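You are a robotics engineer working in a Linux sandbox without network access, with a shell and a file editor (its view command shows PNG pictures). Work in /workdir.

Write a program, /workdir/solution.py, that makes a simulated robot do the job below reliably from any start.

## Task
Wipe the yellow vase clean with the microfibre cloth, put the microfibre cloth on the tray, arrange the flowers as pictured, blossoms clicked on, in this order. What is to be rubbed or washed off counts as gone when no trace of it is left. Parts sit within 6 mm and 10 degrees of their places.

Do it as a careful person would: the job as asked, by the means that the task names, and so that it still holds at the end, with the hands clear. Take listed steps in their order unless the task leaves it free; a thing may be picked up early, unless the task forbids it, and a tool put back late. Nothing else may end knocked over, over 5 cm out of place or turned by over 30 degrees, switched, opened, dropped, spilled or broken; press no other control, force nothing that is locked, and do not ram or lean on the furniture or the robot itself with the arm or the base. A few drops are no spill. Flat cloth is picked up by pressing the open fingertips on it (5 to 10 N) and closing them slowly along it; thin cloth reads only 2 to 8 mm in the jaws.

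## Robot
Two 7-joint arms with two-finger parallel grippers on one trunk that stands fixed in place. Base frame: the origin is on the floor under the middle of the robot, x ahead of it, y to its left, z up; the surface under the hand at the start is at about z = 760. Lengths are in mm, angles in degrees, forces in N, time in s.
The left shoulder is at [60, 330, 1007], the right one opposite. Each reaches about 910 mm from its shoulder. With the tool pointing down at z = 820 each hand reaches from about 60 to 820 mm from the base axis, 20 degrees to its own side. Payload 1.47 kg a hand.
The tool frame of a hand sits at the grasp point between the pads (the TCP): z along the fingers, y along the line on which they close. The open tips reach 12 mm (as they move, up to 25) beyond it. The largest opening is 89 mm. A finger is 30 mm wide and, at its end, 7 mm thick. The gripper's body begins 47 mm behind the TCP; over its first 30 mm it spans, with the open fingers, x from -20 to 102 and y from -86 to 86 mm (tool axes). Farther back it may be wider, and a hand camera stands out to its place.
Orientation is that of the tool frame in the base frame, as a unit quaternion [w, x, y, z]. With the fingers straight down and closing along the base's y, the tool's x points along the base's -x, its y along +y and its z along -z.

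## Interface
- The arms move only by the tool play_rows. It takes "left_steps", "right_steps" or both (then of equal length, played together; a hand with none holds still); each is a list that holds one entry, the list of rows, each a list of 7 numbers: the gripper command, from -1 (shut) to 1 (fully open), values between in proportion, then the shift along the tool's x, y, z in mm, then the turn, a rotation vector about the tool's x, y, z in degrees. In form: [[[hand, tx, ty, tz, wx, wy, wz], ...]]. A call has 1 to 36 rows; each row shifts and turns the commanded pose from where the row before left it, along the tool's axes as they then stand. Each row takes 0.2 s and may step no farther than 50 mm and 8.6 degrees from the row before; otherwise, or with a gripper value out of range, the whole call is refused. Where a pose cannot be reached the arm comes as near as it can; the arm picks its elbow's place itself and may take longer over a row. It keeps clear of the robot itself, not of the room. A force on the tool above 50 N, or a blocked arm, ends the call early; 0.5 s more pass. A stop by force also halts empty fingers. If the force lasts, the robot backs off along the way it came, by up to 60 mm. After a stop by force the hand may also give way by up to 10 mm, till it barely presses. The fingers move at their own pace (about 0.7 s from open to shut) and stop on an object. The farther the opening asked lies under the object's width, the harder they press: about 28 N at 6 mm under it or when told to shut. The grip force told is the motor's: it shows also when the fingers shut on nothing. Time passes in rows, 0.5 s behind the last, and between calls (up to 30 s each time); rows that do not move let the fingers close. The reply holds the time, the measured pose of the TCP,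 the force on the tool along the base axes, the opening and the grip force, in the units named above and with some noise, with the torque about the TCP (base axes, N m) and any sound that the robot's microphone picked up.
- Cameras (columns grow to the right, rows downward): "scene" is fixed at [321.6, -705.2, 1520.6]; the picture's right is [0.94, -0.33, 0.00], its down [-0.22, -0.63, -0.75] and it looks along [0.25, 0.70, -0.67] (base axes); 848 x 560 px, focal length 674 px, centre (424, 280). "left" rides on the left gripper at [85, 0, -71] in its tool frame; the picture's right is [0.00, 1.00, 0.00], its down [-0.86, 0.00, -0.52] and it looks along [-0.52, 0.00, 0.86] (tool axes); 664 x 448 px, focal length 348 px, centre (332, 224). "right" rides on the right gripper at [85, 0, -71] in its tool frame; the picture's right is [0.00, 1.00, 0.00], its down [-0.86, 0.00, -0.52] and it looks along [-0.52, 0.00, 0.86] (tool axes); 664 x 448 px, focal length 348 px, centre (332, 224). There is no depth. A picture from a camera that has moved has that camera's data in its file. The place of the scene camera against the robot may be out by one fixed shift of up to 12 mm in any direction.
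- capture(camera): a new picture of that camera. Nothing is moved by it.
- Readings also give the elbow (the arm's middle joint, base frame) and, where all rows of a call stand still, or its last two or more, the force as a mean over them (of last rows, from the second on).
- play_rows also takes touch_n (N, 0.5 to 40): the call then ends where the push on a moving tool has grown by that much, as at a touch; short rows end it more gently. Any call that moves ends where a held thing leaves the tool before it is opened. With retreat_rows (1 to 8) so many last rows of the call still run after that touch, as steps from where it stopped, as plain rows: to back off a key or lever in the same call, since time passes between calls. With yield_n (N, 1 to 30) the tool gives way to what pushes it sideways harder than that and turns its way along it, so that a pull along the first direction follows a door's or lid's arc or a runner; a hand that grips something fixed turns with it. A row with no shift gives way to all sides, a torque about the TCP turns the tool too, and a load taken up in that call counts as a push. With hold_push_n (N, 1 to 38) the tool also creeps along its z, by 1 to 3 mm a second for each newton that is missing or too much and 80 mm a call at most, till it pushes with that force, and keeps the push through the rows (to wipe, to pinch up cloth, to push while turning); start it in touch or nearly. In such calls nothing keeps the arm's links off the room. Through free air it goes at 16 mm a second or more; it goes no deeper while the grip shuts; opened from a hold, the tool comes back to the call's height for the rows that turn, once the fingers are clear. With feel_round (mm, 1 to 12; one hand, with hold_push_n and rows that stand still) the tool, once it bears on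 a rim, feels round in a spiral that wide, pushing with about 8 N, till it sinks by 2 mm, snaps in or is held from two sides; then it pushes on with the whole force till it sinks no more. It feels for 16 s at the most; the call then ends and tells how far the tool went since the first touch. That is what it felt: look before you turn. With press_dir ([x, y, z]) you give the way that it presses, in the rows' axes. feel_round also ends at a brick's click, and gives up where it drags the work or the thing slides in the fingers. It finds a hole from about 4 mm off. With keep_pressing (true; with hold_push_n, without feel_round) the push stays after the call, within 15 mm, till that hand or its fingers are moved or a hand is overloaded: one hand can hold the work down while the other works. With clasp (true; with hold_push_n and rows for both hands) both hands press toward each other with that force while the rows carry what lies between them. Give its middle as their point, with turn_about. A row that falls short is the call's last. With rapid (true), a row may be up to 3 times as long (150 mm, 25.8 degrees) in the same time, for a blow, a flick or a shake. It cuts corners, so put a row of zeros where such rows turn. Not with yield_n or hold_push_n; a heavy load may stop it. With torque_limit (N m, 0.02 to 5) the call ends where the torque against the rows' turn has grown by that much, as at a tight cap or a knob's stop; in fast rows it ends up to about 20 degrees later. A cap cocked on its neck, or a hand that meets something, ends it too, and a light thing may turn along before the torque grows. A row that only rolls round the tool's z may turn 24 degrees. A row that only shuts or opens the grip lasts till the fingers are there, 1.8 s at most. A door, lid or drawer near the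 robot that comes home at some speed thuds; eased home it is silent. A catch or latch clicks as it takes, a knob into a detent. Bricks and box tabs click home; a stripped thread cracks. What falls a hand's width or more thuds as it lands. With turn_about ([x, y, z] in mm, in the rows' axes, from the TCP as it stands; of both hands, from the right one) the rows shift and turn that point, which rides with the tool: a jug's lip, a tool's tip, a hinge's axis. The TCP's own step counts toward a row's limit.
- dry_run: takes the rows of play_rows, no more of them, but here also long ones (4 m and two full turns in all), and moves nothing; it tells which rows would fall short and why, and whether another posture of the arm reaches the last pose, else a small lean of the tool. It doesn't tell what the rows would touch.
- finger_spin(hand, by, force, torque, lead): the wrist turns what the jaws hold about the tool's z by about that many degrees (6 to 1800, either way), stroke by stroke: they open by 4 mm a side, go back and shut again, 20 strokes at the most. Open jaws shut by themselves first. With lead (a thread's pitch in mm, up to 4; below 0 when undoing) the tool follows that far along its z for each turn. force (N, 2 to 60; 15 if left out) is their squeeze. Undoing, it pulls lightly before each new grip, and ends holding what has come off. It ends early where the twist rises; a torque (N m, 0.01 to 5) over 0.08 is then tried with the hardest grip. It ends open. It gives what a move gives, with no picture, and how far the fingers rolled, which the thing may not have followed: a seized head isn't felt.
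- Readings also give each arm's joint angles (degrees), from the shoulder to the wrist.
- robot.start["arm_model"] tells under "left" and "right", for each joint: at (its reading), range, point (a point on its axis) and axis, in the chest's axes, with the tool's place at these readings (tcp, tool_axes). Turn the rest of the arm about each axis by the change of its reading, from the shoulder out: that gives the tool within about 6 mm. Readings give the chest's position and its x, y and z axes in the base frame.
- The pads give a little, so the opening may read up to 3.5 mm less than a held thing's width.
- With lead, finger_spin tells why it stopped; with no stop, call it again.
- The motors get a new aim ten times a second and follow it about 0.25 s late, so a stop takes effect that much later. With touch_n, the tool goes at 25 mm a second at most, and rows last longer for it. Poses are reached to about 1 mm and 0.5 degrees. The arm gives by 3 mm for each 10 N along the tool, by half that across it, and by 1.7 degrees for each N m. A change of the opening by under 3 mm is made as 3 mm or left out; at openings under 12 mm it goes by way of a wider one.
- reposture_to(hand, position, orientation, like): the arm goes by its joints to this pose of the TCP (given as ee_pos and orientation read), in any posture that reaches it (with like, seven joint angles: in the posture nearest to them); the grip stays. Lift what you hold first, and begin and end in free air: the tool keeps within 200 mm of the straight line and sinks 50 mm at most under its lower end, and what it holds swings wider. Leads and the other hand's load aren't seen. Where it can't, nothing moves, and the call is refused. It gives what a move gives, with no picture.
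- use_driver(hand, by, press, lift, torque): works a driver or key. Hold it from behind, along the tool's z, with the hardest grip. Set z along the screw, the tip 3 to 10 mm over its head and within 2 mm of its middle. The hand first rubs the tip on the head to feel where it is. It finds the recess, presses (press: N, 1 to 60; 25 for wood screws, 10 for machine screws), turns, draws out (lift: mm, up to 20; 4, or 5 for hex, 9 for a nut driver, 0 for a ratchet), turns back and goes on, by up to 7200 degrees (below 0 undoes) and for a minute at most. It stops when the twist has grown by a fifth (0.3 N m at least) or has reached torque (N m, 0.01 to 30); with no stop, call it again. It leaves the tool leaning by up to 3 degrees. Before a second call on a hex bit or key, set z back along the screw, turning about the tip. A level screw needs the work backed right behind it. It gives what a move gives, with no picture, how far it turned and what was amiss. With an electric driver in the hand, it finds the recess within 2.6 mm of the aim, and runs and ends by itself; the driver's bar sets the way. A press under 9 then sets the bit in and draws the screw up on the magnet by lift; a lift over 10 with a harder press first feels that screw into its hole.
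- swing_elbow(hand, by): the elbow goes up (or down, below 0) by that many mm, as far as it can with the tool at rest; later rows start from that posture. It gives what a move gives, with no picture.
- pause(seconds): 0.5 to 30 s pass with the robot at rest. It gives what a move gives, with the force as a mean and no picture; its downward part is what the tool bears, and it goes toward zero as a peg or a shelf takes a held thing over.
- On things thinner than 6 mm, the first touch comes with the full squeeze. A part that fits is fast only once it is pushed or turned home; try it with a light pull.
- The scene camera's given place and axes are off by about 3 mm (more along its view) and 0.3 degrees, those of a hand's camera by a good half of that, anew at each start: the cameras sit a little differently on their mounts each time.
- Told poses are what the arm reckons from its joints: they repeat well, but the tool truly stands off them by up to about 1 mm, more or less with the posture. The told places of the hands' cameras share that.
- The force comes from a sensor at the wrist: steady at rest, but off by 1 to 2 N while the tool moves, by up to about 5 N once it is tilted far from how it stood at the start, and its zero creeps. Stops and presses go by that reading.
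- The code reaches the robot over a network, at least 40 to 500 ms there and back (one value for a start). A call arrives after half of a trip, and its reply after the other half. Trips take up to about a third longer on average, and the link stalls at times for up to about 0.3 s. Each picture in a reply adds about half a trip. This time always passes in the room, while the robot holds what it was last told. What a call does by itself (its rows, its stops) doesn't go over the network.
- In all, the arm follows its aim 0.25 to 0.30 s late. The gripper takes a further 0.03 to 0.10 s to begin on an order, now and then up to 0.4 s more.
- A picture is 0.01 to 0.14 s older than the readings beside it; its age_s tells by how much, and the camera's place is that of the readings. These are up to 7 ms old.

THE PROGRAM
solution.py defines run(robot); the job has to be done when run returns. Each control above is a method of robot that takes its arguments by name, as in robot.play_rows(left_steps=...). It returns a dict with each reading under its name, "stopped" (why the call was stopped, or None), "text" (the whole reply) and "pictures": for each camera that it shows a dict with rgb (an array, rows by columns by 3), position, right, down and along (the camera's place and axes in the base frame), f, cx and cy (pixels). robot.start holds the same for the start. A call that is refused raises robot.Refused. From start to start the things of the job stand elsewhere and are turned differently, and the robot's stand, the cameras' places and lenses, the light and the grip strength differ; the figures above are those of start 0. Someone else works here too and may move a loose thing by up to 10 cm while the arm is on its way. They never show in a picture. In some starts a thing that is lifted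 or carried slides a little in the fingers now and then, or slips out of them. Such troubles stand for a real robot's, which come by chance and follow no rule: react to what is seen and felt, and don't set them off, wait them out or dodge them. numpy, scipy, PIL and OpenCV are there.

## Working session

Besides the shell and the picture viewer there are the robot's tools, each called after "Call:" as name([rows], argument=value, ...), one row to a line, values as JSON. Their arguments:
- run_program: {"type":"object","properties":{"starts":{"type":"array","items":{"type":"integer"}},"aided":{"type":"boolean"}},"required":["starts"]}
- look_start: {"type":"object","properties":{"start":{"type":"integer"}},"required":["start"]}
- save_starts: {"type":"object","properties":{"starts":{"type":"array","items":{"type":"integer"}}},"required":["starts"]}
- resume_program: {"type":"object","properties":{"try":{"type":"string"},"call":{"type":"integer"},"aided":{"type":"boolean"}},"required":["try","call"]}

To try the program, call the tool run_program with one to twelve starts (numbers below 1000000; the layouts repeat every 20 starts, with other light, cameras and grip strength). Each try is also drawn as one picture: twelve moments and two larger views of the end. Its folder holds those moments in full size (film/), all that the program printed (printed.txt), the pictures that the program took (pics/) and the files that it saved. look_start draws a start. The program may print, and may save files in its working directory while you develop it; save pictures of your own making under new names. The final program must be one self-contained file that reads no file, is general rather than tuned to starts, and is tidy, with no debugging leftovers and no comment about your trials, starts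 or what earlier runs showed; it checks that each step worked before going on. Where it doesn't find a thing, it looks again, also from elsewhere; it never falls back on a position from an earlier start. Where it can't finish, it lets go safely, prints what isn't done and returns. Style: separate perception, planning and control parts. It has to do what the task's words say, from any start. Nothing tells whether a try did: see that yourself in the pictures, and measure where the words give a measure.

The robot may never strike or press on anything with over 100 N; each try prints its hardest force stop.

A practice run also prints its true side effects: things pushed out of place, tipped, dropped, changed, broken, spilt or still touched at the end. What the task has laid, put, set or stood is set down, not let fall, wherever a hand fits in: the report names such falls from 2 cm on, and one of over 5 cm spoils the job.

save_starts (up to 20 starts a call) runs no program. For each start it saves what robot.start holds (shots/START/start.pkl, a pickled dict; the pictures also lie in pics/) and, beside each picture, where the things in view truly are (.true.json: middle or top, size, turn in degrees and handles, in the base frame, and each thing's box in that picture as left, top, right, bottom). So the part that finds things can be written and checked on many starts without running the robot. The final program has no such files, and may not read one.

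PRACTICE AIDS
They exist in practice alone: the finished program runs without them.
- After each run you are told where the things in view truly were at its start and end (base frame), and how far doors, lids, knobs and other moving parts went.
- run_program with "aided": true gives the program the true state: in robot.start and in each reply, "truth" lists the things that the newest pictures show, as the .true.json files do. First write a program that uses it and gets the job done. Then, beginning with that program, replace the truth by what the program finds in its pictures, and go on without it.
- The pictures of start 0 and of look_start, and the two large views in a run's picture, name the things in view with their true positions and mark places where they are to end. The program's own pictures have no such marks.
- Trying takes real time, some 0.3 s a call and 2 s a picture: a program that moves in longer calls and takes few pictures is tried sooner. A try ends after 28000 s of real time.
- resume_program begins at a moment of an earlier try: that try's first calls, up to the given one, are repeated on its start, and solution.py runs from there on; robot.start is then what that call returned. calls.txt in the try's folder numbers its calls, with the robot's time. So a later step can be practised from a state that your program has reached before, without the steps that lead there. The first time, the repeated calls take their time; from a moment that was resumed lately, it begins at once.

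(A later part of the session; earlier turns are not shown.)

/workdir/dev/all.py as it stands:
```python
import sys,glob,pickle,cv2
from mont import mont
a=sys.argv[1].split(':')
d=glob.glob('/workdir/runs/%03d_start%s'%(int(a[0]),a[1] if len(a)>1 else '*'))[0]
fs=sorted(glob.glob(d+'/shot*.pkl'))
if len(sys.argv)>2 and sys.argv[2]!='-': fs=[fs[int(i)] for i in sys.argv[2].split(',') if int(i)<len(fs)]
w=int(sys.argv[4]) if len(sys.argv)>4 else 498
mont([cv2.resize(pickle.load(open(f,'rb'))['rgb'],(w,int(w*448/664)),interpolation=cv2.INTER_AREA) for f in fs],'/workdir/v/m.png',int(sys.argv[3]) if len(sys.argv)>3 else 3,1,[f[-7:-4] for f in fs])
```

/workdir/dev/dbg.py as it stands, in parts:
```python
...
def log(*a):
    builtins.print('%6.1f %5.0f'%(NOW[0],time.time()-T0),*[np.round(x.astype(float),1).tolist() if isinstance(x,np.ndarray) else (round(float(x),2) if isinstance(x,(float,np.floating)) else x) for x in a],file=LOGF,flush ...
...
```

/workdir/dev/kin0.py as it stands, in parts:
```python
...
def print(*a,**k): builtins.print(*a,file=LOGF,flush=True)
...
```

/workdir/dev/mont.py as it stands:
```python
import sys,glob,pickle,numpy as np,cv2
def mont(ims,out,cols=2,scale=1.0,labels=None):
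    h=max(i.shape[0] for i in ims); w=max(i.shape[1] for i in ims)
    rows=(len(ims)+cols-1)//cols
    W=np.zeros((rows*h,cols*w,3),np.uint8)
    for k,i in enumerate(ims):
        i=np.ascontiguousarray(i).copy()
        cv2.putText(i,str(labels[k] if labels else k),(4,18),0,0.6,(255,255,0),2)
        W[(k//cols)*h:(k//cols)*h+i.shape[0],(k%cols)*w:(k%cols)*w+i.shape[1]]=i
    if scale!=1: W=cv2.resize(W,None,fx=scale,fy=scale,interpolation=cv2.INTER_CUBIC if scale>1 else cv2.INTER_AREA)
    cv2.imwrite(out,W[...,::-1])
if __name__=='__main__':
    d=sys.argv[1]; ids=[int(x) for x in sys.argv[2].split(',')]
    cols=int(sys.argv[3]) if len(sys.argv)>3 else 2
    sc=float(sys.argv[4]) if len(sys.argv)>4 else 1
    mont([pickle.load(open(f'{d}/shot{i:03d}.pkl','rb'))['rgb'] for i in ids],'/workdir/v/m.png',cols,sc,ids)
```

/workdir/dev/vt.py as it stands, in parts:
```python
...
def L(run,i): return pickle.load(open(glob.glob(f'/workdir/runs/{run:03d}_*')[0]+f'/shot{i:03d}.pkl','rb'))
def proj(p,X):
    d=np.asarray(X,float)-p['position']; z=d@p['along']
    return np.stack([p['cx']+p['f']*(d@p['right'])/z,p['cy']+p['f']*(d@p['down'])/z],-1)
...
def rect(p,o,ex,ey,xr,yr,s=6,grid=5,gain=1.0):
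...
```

View /workdir/v/m.png

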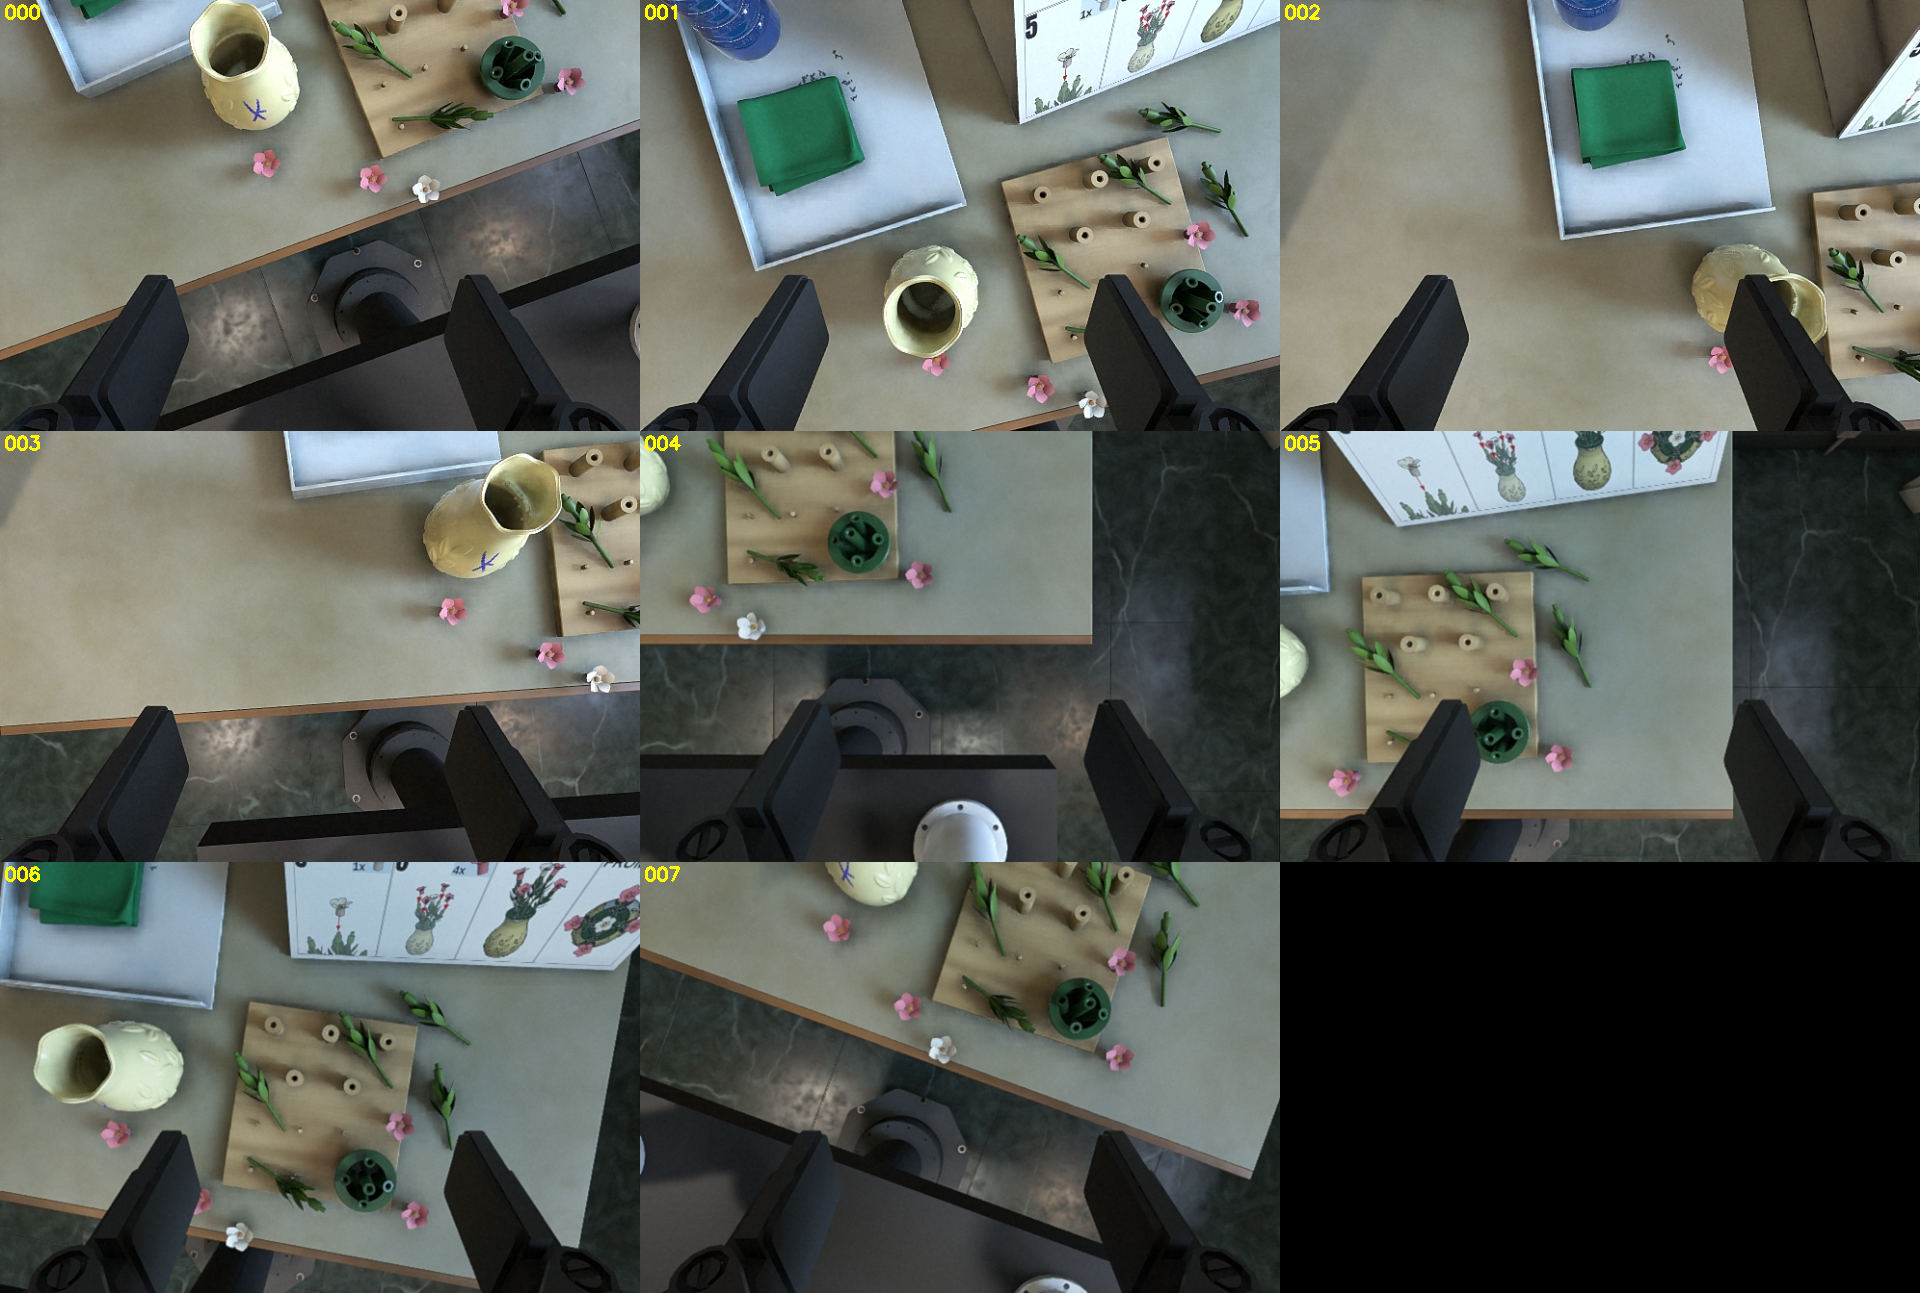

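View /workdir/start0/pics/000_scene.png

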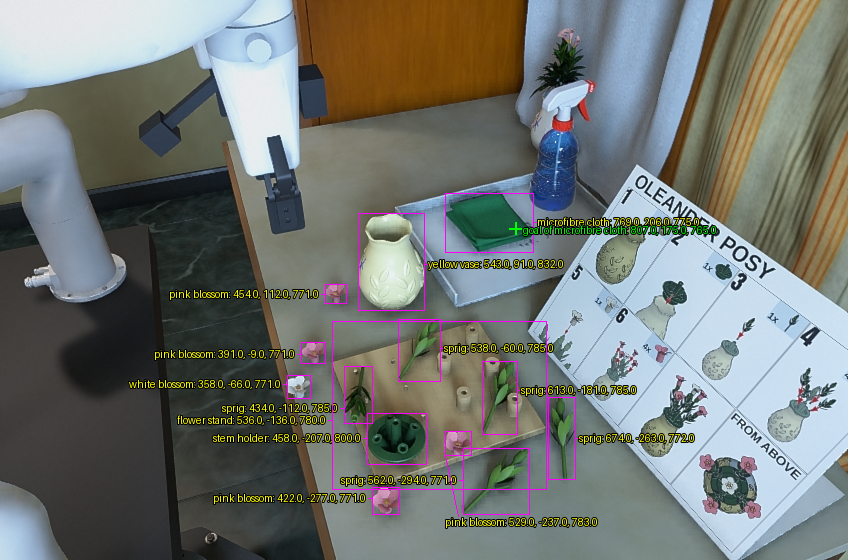

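```bash
cd /workdir/dev; for r in 004 005 006 007 008 009 010 013 015; do echo $r $(ls ../runs/${r}_*/shot*.pkl | wc -l); done; python3 all.py 10 - 4 480
```

```text
004 21
005 11
006 10
007 18
008 8
009 6
010 9
013 18
015 13
```

View /workdir/v/m.png

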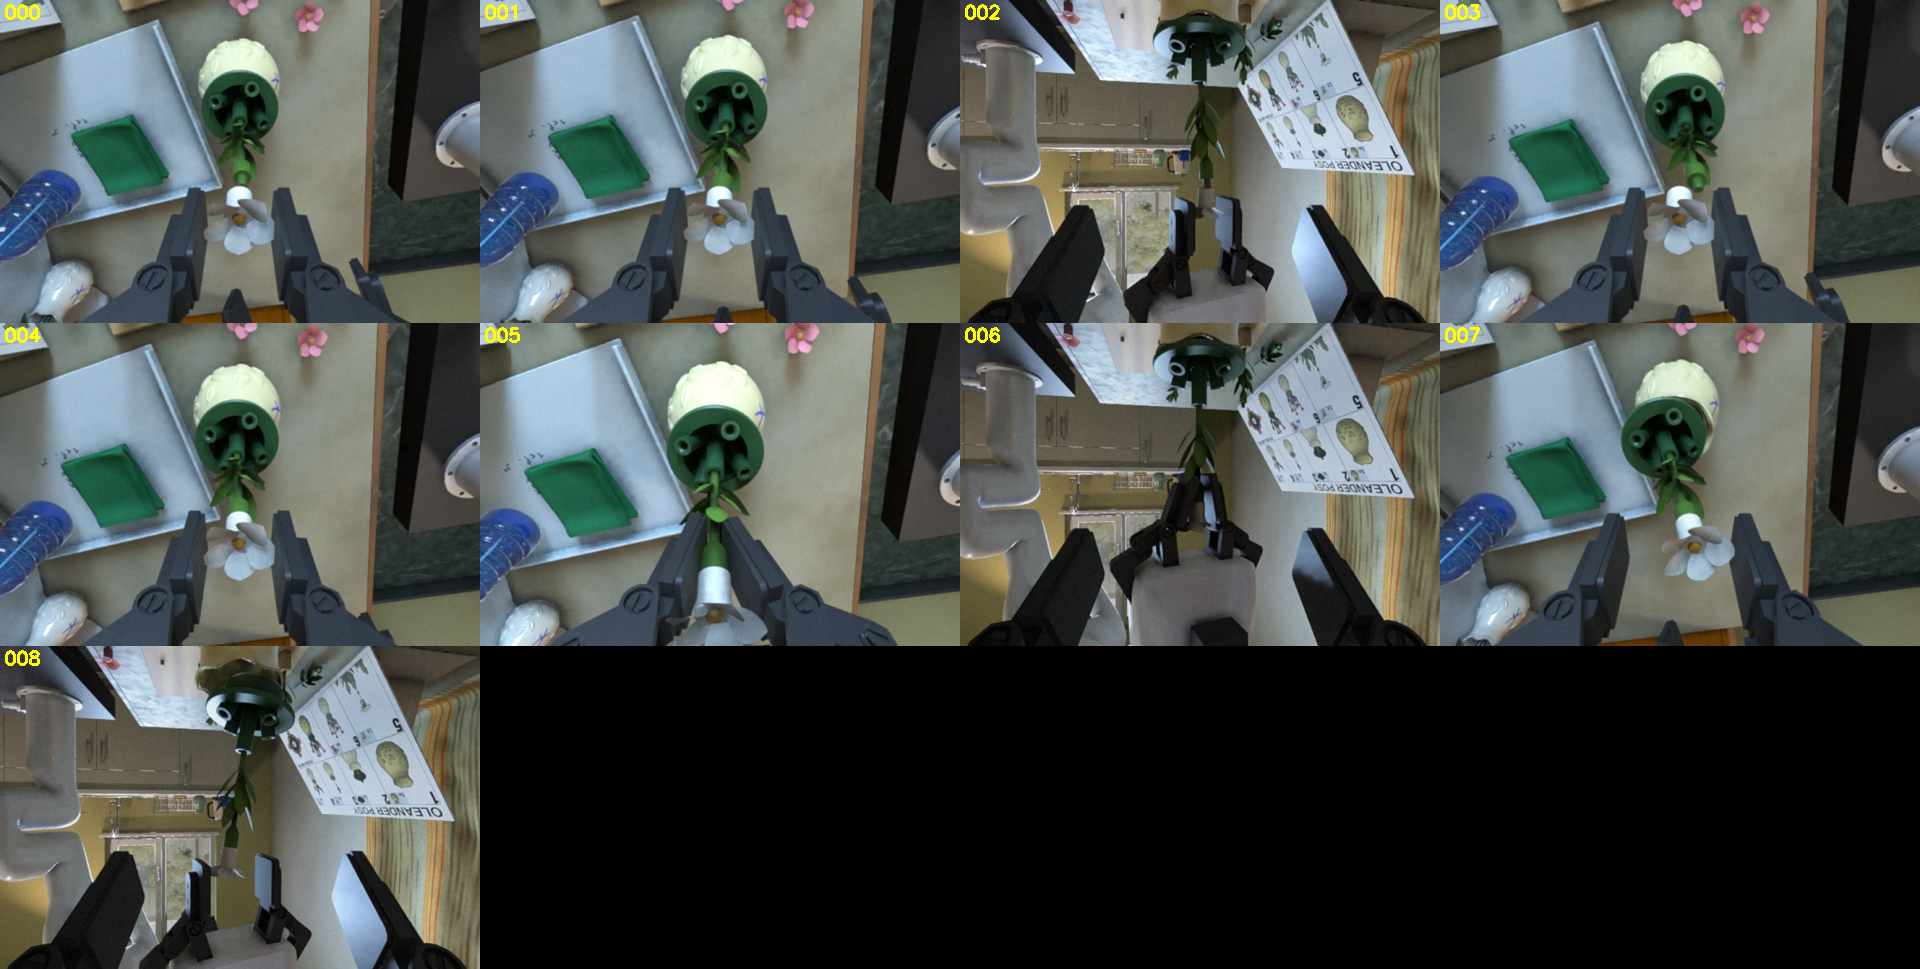

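```bash
cd /workdir/dev; python3 - <<'E'
from vt import *
ims=[]
for r,i in [(9,0),(9,1),(9,2),(9,3),(10,0),(10,3),(8,0),(8,2),(7,8),(7,10),(7,12),(7,14)]:
    p=L(r,i); im=p['rgb'][110:370,200:460]
    ims.append(cv2.resize((255*(im/255.)**(1/1.3)).astype(np.uint8),None,fx=1.85,fy=1.85,interpolation=cv2.INTER_CUBIC))
mont(ims,'/workdir/v/m.png',4)
E
```

```text
(no output)
```

View /workdir/v/m.png

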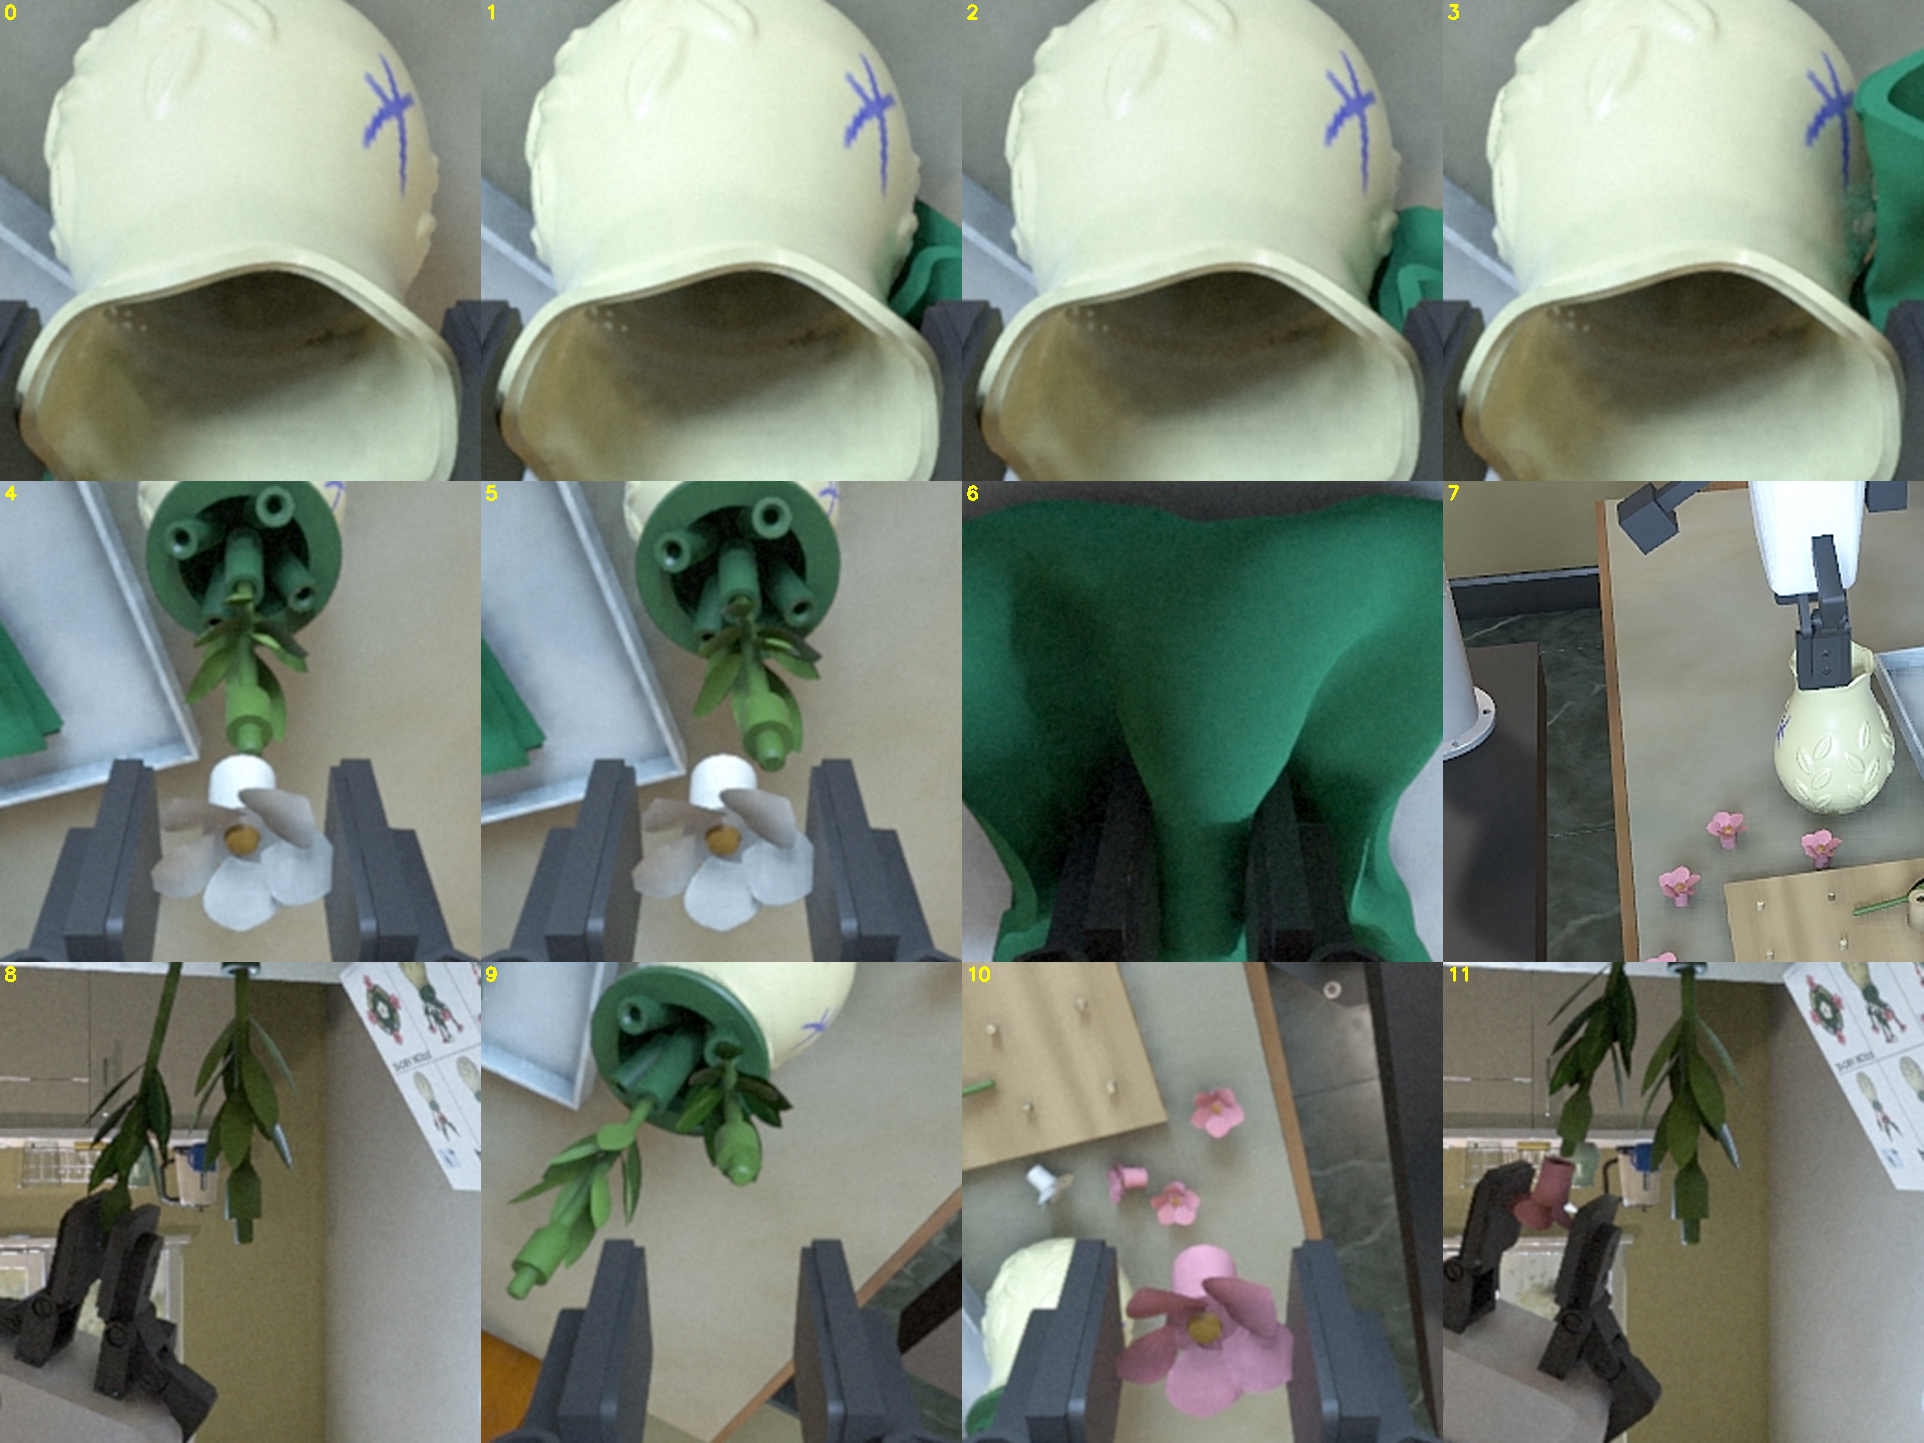

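```bash
cd /workdir/dev; cat > ds.py <<'E'
import glob,pickle,numpy as np
from vt import truth as truth0
DIRS={int(d.split('start')[-1]):d for d in glob.glob('/workdir/runs/016_start*')+glob.glob('/workdir/runs/011_start*')}
def shots(s): return [pickle.load(open(f,'rb')) for f in sorted(glob.glob(DIRS[s]+'/shot*.pkl'))]
def truths(s,sh=None):
    out={}
    for p in sh or shots(s):
        for t in p['truth'] or []: out[(t['name'],tuple(np.round(np.array(t.get('centre',t.get('top')))/8)))]=t
    return list(out.values())
def named(tt,n): return [t for t in tt if n in t['name']]
E
python3 - <<'E'
from ds import *
from vt import proj
import cv2
for s in sorted(DIRS):
    sh=shots(s); tt=truths(s,sh)
    V=np.array(named(tt,'yellow vase')[0]['centre'])
    print(s,[len(named(tt,n)) for n in('sprig','pink','white b','holder')],V)
    if s not in (20,25,31): continue
    for p in sh:
        if p['cam']=='scene': continue
        row=[]
        for X in ([V[0]-120,V[1]+120,760],[V[0]-100,V[1]-60,760],[V[0]-60,V[1]-440,760],[V[0]+130,V[1]-60,765]):
            u,v=proj(p,X).astype(int)
            row.append(np.median(p['rgb'][v-4:v+5,u-4:u+5].reshape(-1,3),0).astype(int).tolist() if 5<u<658 and 5<v<442 else None)
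        print('   ',p['cam'],row,np.median(p['rgb'].reshape(-1,3),0),p['rgb'].mean().round())
E
```

```text
1 [5, 4, 1, 1] [541. 154. 832.]
2 [5, 4, 1, 1] [432. 212. 832.]
3 [5, 4, 1, 1] [469.   7. 832.]
20 [5, 4, 1, 1] [543.  91. 832.]
    left [[142, 144, 129], [147, 150, 132], [149, 164, 163], None] [102.  97.  86.] 97.0
    left [[150, 152, 136], [151, 154, 137], [160, 178, 186], [177, 202, 221]] [133. 136. 126.] 125.0
    left [[149, 152, 137], [32, 31, 28], None, [187, 213, 237]] [137. 139. 126.] 123.0
    left [[150, 153, 137], [149, 158, 146], None, [192, 218, 241]] [136. 131. 114.] 110.0
    right [None, [127, 132, 116], [121, 135, 130], None] [53. 59. 56.] 71.0
    right [None, [139, 144, 126], [124, 139, 133], [155, 180, 200]] [103. 109.  94.] 95.0
    right [[130, 134, 120], [34, 39, 43], [26, 25, 20], [143, 167, 186]] [110. 118. 106.] 104.0
    right [[124, 129, 114], [122, 127, 111], [127, 138, 131], None] [73. 73. 67.] 79.0
24 [5, 4, 1, 1] [365.  13. 832.]
25 [5, 4, 1, 1] [488. 224. 832.]
    left [[148, 148, 132], [136, 141, 128], [147, 159, 157], [151, 172, 191]] [113. 110.  99.] 102.0
    left [None, [139, 144, 132], [149, 161, 159], [159, 178, 195]] [129. 135. 125.] 123.0
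    left [None, [163, 160, 139], None, [164, 184, 203]] [122. 125. 115.] 117.0
    left [[143, 144, 129], [132, 138, 126], None, [154, 174, 191]] [116. 116. 102.] 100.0
    right [None, None, [165, 170, 164], None] [66. 71. 70.] 88.0
    right [None, None, [157, 161, 156], None] [105. 103.  92.] 101.0
    right [None, [144, 145, 133], [158, 164, 160], [166, 180, 199]] [131. 136. 124.] 118.0
    right [[147, 144, 129], [136, 138, 126], [145, 151, 147], None] [100.  96.  85.] 91.0
26 [5, 4, 1, 1] [496.  46. 832.]
29 [5, 4, 1, 1] [382. 163. 832.]
30 [5, 4, 1, 1] [502. 141. 832.]
31 [5, 4, 1, 1] [538. 211. 832.]
    left [[154, 153, 135], [144, 145, 127], [173, 179, 169], [173, 187, 200]] [112. 110. 100.] 108.0
    left [[8, 9, 10], [131, 132, 116], [159, 164, 157], [161, 175, 186]] [136. 137. 124.] 122.0
    left [[148, 147, 131], [139, 139, 124], None, [170, 183, 195]] [132. 131. 118.] 121.0
    left [[142, 140, 124], [135, 136, 120], None, [162, 175, 185]] [119. 114.  99.] 101.0
    right [None, None, [181, 192, 184], None] [66. 75. 77.] 94.0
    right [None, None, [171, 182, 176], None] [93. 99. 93.] 105.0
    right [None, [150, 155, 142], [169, 180, 175], [176, 196, 215]] [141. 147. 134.] 126.0
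    right [[182, 189, 174], [172, 179, 162], [183, 197, 190], None] [102. 107. 109.] 118.0
32 [5, 4, 1, 1] [554.   5. 832.]
33 [5, 4, 1, 1] [475.  91. 832.]
34 [5, 4, 1, 1] [430.  84. 832.]
35 [5, 4, 1, 1] [383. -27. 832.]
39 [5, 4, 1, 1] [427. 227. 832.]
```

```bash
cd /workdir/dev; python3 - <<'E'
from ds import *
from vt import proj
import cv2
rng=np.random.default_rng(0)
S={k:[] for k in 'vase board table tray cloth holder pink white sprig floor leaflet'.split()}
def samp(p,X):
    uv=proj(p,X); ok=(uv[:,0]>2)&(uv[:,0]<661)&(uv[:,1]>2)&(uv[:,1]<280)
    uv=uv[ok].astype(int); return cv2.GaussianBlur(p['rgb'],(0,0),0.7)[uv[:,1],uv[:,0]].astype(float)
def rot(a): a=np.radians(a); return np.array([[np.cos(a),-np.sin(a),0],[np.sin(a),np.cos(a),0],[0,0,1]])
for s in sorted(DIRS):
    sh=shots(s); tt=truths(s,sh); c=lambda n:np.array(named(tt,n)[0].get('centre',named(tt,n)[0].get('top')))
    for p in sh:
        if p['cam']=='scene': continue
        U=lambda n,h:rng.uniform(-1,1,(n,3))*h
        S['vase'].append(samp(p,c('yellow')+U(60,(25,25,10))-(0,0,25)))
        S['board'].append(samp(p,c('stand')-(0,0,8)+U(60,(95,95,0))))
        S['table'].append(samp(p,c('yellow')*(1,1,0)+(-20,0,760)+U(200,(140,500,0))))
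        S['tray'].append(samp(p,c('tray')+U(40,(110,110,0))))
        S['cloth'].append(samp(p,c('cloth')+U(20,(40,40,0))))
        S['holder'].append(samp(p,c('holder')+U(30,(24,24,0))-(0,0,5)))
        S['floor'].append(samp(p,np.array([100,-200,0])+U(100,(300,900,0))))
        for t in named(tt,'pink'): S['pink'].append(samp(p,t['centre']+U(20,(9,9,0))+(0,0,8)))
        for t in named(tt,'white b'): S['white'].append(samp(p,t['centre']+U(60,(9,9,0))+(0,0,8)))
        for t in named(tt,'sprig'): S['sprig'].append(samp(p,t['centre']+U(20,(2,2,0))))
col={'vase':(255,255,0),'board':(200,120,40),'table':(130,130,130),'tray':(120,160,255),'cloth':(0,255,200),'holder':(0,110,60),'pink':(255,90,200),'white':(255,255,255),'sprig':(90,255,0),'floor':(90,0,160)}
A=np.zeros((900,900,3),np.uint8);B=A.copy()
for k in 'floor table board tray vase cloth holder sprig pink white'.split():
    v=np.log(np.vstack(S[k])+8); a=v[:,0]-v[:,1]; b=v[:,2]-v[:,1]
    print(k,len(v),'R/G',np.percentile(a,[5,25,50,75,95]).round(2),'B/G',np.percentile(b,[5,25,50,75,95]).round(2),'G',np.percentile(np.exp(v[:,1])-8,[5,25,50,75,95]).round())
    for x,y,l in list(zip(a,b,v[:,1]))[:5000]:
        cv2.circle(A,(int(550+x*450),int(300-y*600)),1,col[k],-1); cv2.circle(B,(int(100+(l-2.5)*250),int(300-y*600)),1,col[k],-1)
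for t in np.arange(-1.2,1,0.2):
    cv2.putText(A,'%.1f'%t,(int(540+t*450),890),0,0.4,(255,255,255)); cv2.putText(A,'%.1f'%t,(2,int(303-t*600)),0,0.4,(255,255,255))
cv2.imwrite('/workdir/v/m.png',np.hstack([A,B])[...,::-1])
E
```

```text
floor 2894 R/G [-0.17 -0.07 -0.03  0.03  0.18] B/G [-0.28 -0.13 -0.07 -0.01  0.07] G [ 42.  85. 124. 147. 174.]
table 8888 R/G [-0.15 -0.07  0.    0.05  0.13] B/G [-0.34 -0.19 -0.12 -0.05  0.07] G [ 67. 108. 132. 153. 187.]
board 4073 R/G [-0.14  0.04  0.07  0.1   0.19] B/G [-0.42 -0.24 -0.2  -0.17 -0.08] G [ 59. 109. 136. 156. 180.]
tray 2126 R/G [-1.03 -0.96 -0.15 -0.1  -0.01] B/G [-0.34 -0.28  0.02  0.1   0.14] G [ 70.  94. 121. 163. 203.]
vase 3386 R/G [-0.11 -0.06 -0.    0.06  0.13] B/G [-0.47 -0.37 -0.18 -0.1  -0.  ] G [ 27. 103. 182. 239. 255.]
cloth 1192 R/G [-1.05 -1.01 -0.98 -0.96 -0.92] B/G [-0.35 -0.32 -0.3  -0.28 -0.26] G [ 72.  83.  93. 102. 115.]
holder 1044 R/G [-0.74 -0.61 -0.49 -0.37 -0.2 ] B/G [-0.56 -0.39 -0.29 -0.17  0.  ] G [  5.  17.  34.  68. 111.]
sprig 6157 R/G [-0.48 -0.39 -0.33 -0.25 -0.11] B/G [-0.83 -0.69 -0.58 -0.44 -0.15] G [ 26.  47.  69. 101. 154.]
pink 4513 R/G [0.21 0.31 0.36 0.43 0.54] B/G [-0.29  0.03  0.12  0.17  0.21] G [ 62.  87. 107. 129. 166.]
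white 3009 R/G [-0.12 -0.06 -0.02  0.01  0.1 ] B/G [-0.28 -0.07 -0.01  0.03  0.07] G [ 72. 127. 162. 197. 247.]
```

View /workdir/v/m.png

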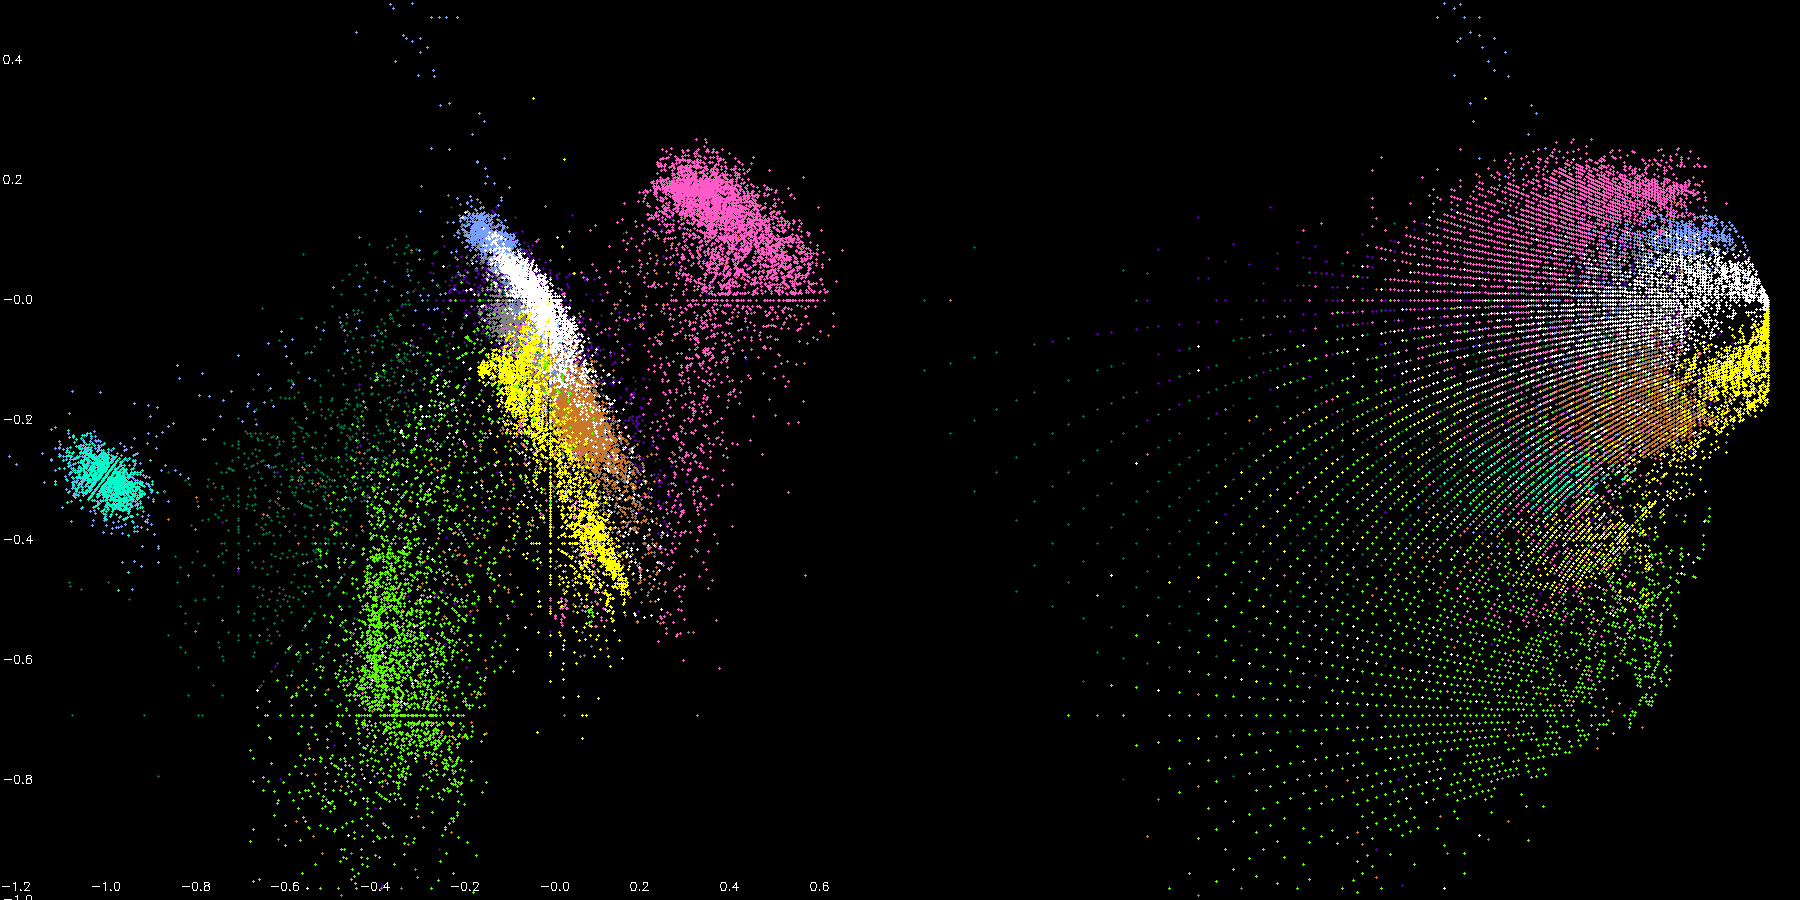

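```bash
cd /workdir/dev; python3 - <<'E'
from ds import *
from mont import mont
import cv2
ims=[]
for s,i in((20,0),(25,6),(31,1),(34,7)):
    p=shots(s)[i]; v=np.log(cv2.GaussianBlur(p['rgb'].astype(np.float32),(0,0),0.8)+8)
    a=v[...,0]-v[...,1]; b=v[...,2]-v[...,1]
    t=0.85*a+0.5*b; w=0.5*a-0.85*b
    g=lambda m,lo,hi:cv2.applyColorMap(np.clip((m-lo)/(hi-lo)*255,0,255).astype(np.uint8),cv2.COLORMAP_TURBO)[...,::-1]
    ims+=[p['rgb'],g(t,-0.25,0.1),g(w,-0.25,0.5),g(v.mean(2),4.2,5.6)]
mont(ims,'/workdir/v/m.png',4,0.72)
E
```

```text
(no output)
```

View /workdir/v/m.png

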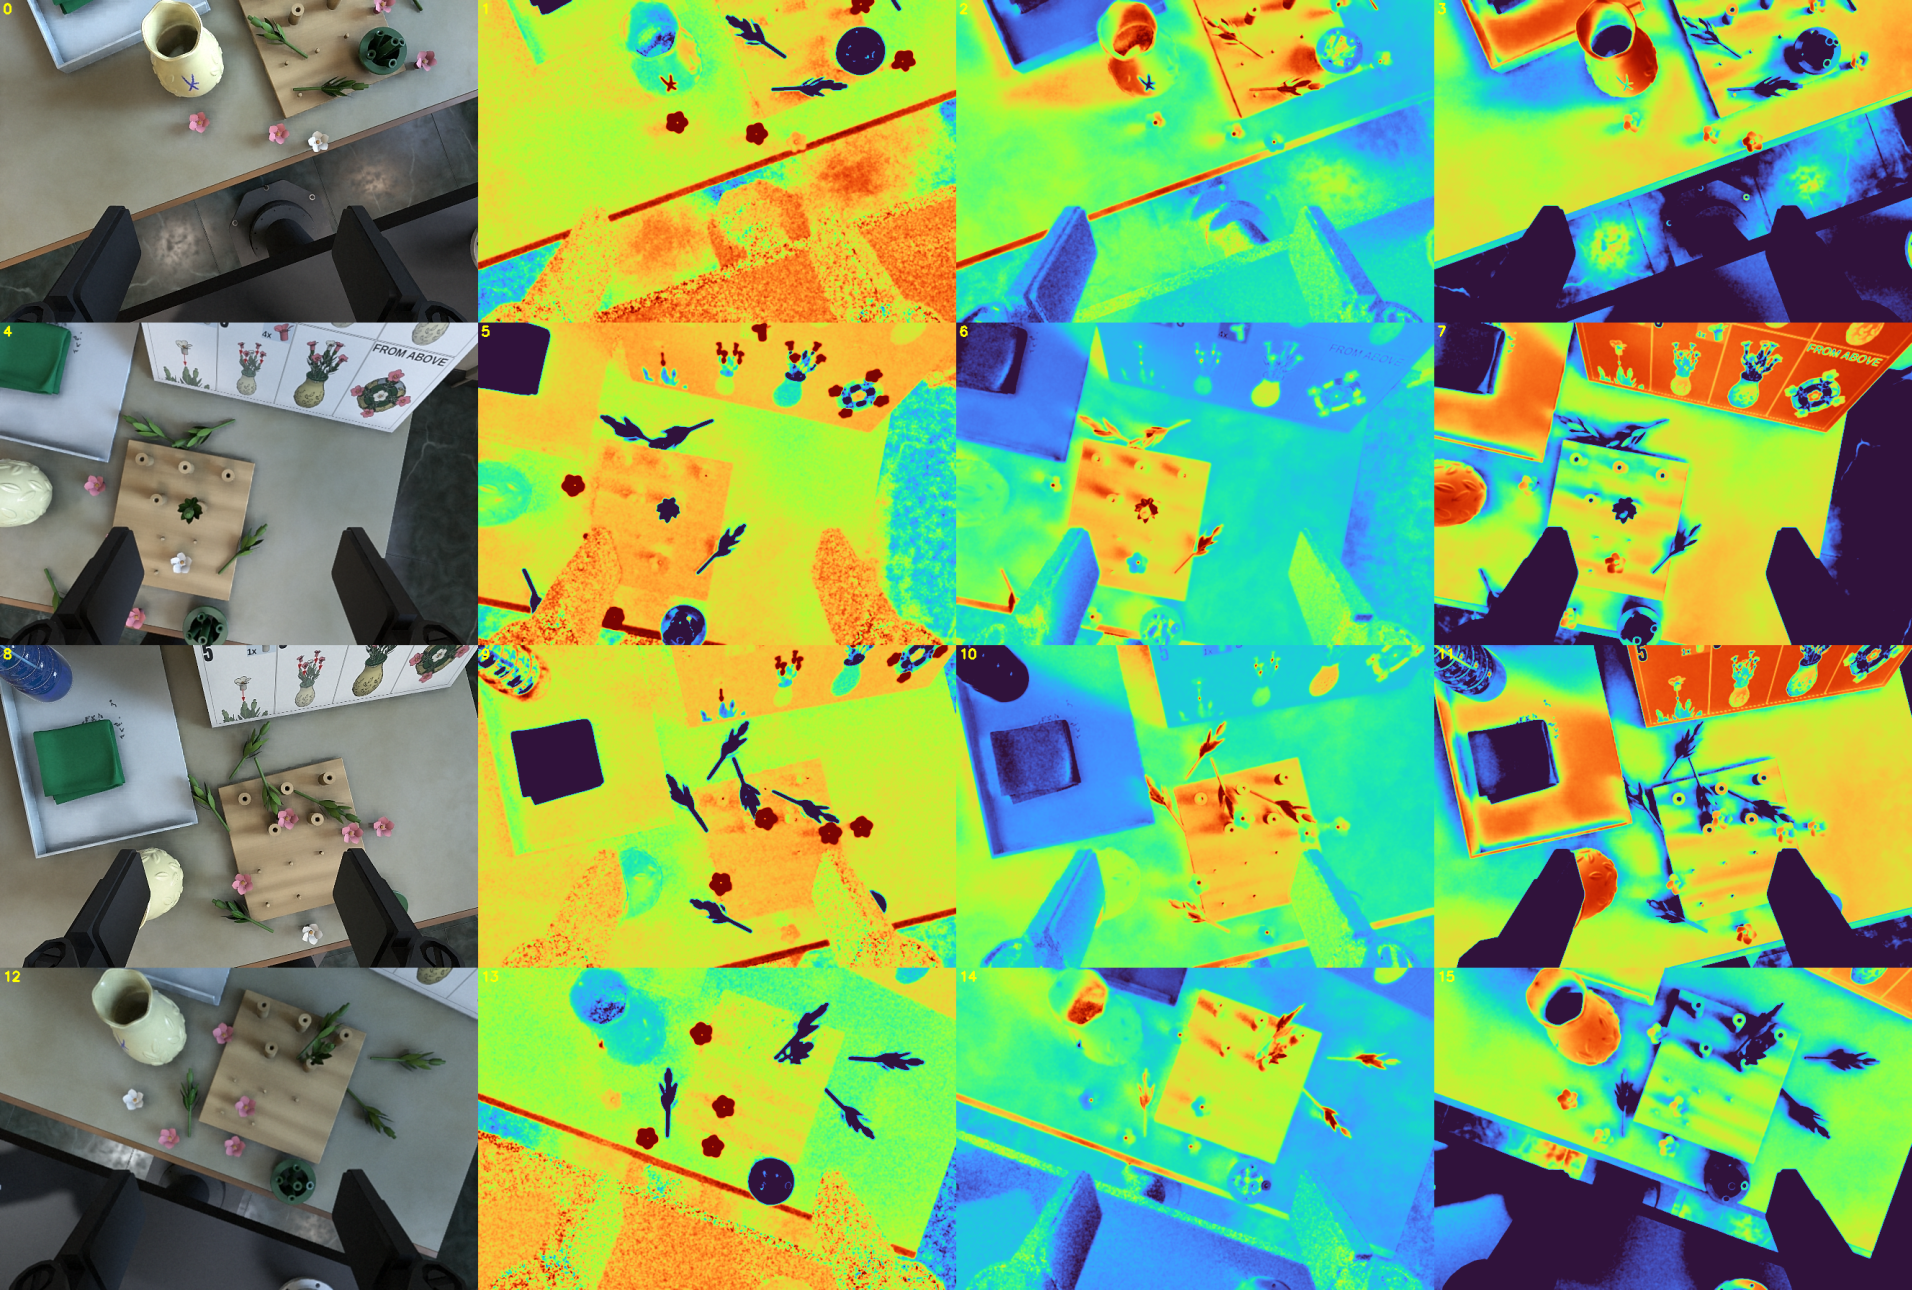

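```bash
cd /workdir/dev; python3 - <<'E'
from ds import *
from vt import *
def ax(a): a=np.radians(a); return np.array([np.cos(a),np.sin(a),0]),np.array([-np.sin(a),np.cos(a),0])
ims=[]
for s,i in((25,6),(34,5)):
    sh=shots(s); tt=truths(s,sh); t=named(tt,'stand')[0]; ex,ey=ax(t['yaw']+90)
    for z in (800,780): ims.append(rect(sh[i],[*t['centre'][:2],z],ex,ey,(-130,130),(-130,130),s=2,grid=10))
sh=shots(31); tt=truths(31,sh); t=named(tt,'tray')[0]; ex,ey=ax(t['yaw']+90)
for i in (1,2):
  for z in (765,785): ims.append(rect(sh[i],[*t['top'][:2],z],ex,ey,(-200,200),(-200,200),s=1.3,grid=20))
mont(ims,'/workdir/v/m.png',4,0.95)
for s in sorted(DIRS):
    tt=truths(s); print(s,[(t['name'][:8],t.get('centre',t.get('top')),t['size'],t['yaw']) for t in tt if any(k in t['name'] for k in('leafl','tray','stand','bottle'))])
E
```

```text
1 [('tray', [805.0, 206.0, 765.0], [262.0, 355.0], -92.0), ('flower s', [540.0, -90.0, 780.0], [220.0, 240.0, 40.0], -90.0), ('oleander', [862.0, -203.0, 893.0], [420.0, 193.0, 265.0], -82.0)]
2 [('tray', [714.0, 215.0, 765.0], [262.0, 355.0], -90.0), ('flower s', [440.0, -40.0, 780.0], [220.0, 240.0, 40.0], -90.0), ('oleander', [724.0, -176.0, 893.0], [420.0, 193.0, 265.0], -91.0)]
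3 [('tray', [743.0, 39.0, 765.0], [262.0, 355.0], -90.0), ('flower s', [490.0, -240.0, 780.0], [220.0, 240.0, 40.0], -90.0), ('oleander', [796.0, -366.0, 893.0], [420.0, 193.0, 265.0], -90.0)]
20 [('tray', [807.0, 175.0, 765.0], [262.0, 355.0], -86.0), ('flower s', [536.0, -136.0, 780.0], [220.0, 240.0, 40.0], -88.0), ('oleander', [844.0, -259.0, 893.0], [420.0, 193.0, 265.0], -82.0)]
24 [('tray', [664.0, 15.0, 765.0], [262.0, 355.0], -90.0), ('flower s', [390.0, -240.0, 780.0], [220.0, 240.0, 40.0], -90.0), ('oleander', [702.0, -359.0, 893.0], [420.0, 193.0, 265.0], -95.0)]
25 [('tray', [753.0, 231.0, 765.0], [262.0, 355.0], -92.0), ('flower s', [490.0, -40.0, 780.0], [220.0, 240.0, 40.0], -90.0), ('oleander', [809.0, -165.0, 893.0], [420.0, 193.0, 265.0], -92.0)]
26 [('tray', [764.0, 65.0, 765.0], [262.0, 355.0], -90.0), ('flower s', [490.0, -190.0, 780.0], [220.0, 240.0, 40.0], -90.0), ('oleander', [788.0, -322.0, 893.0], [420.0, 193.0, 265.0], -92.0)]
29 [('tray', [664.0, 165.0, 765.0], [262.0, 355.0], -90.0), ('flower s', [390.0, -90.0, 780.0], [220.0, 240.0, 40.0], -90.0), ('oleander', [687.0, -219.0, 893.0], [420.0, 193.0, 265.0], -86.0)]
30 [('tray', [764.0, 165.0, 765.0], [262.0, 355.0], -90.0), ('flower s', [490.0, -90.0, 780.0], [220.0, 240.0, 40.0], -90.0), ('oleander', [811.0, -202.0, 893.0], [420.0, 193.0, 265.0], -88.0)]
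31 [('tray', [797.0, 249.0, 765.0], [262.0, 355.0], -92.0), ('flower s', [540.0, -40.0, 780.0], [220.0, 240.0, 40.0], -90.0), ('oleander', [845.0, -163.0, 893.0], [420.0, 193.0, 265.0], -94.0)]
32 [('tray', [814.0, 15.0, 765.0], [262.0, 355.0], -90.0), ('flower s', [540.0, -240.0, 780.0], [220.0, 240.0, 40.0], -90.0), ('oleander', [841.0, -367.0, 893.0], [420.0, 193.0, 265.0], -91.0)]
33 [('tray', [751.0, 147.0, 765.0], [262.0, 355.0], -95.0), ('flower s', [487.0, -147.0, 780.0], [220.0, 240.0, 40.0], -90.0), ('oleander', [806.0, -238.0, 893.0], [420.0, 193.0, 265.0], -84.0)]
34 [('tray', [697.0, 152.0, 765.0], [262.0, 355.0], -88.0), ('flower s', [440.0, -140.0, 780.0], [220.0, 240.0, 40.0], -90.0), ('oleander', [763.0, -265.0, 893.0], [420.0, 193.0, 265.0], -95.0)]
35 [('tray', [664.0, 15.0, 765.0], [262.0, 355.0], -90.0), ('flower s', [377.0, -259.0, 780.0], [220.0, 240.0, 40.0], -89.0), ('oleander', [716.0, -351.0, 893.0], [420.0, 193.0, 265.0], -92.0)]
39 [('tray', [697.0, 237.0, 765.0], [262.0, 355.0], -87.0), ('flower s', [440.0, -40.0, 780.0], [220.0, 240.0, 40.0], -90.0), ('oleander', [754.0, -157.0, 893.0], [420.0, 193.0, 265.0], -94.0)]
```

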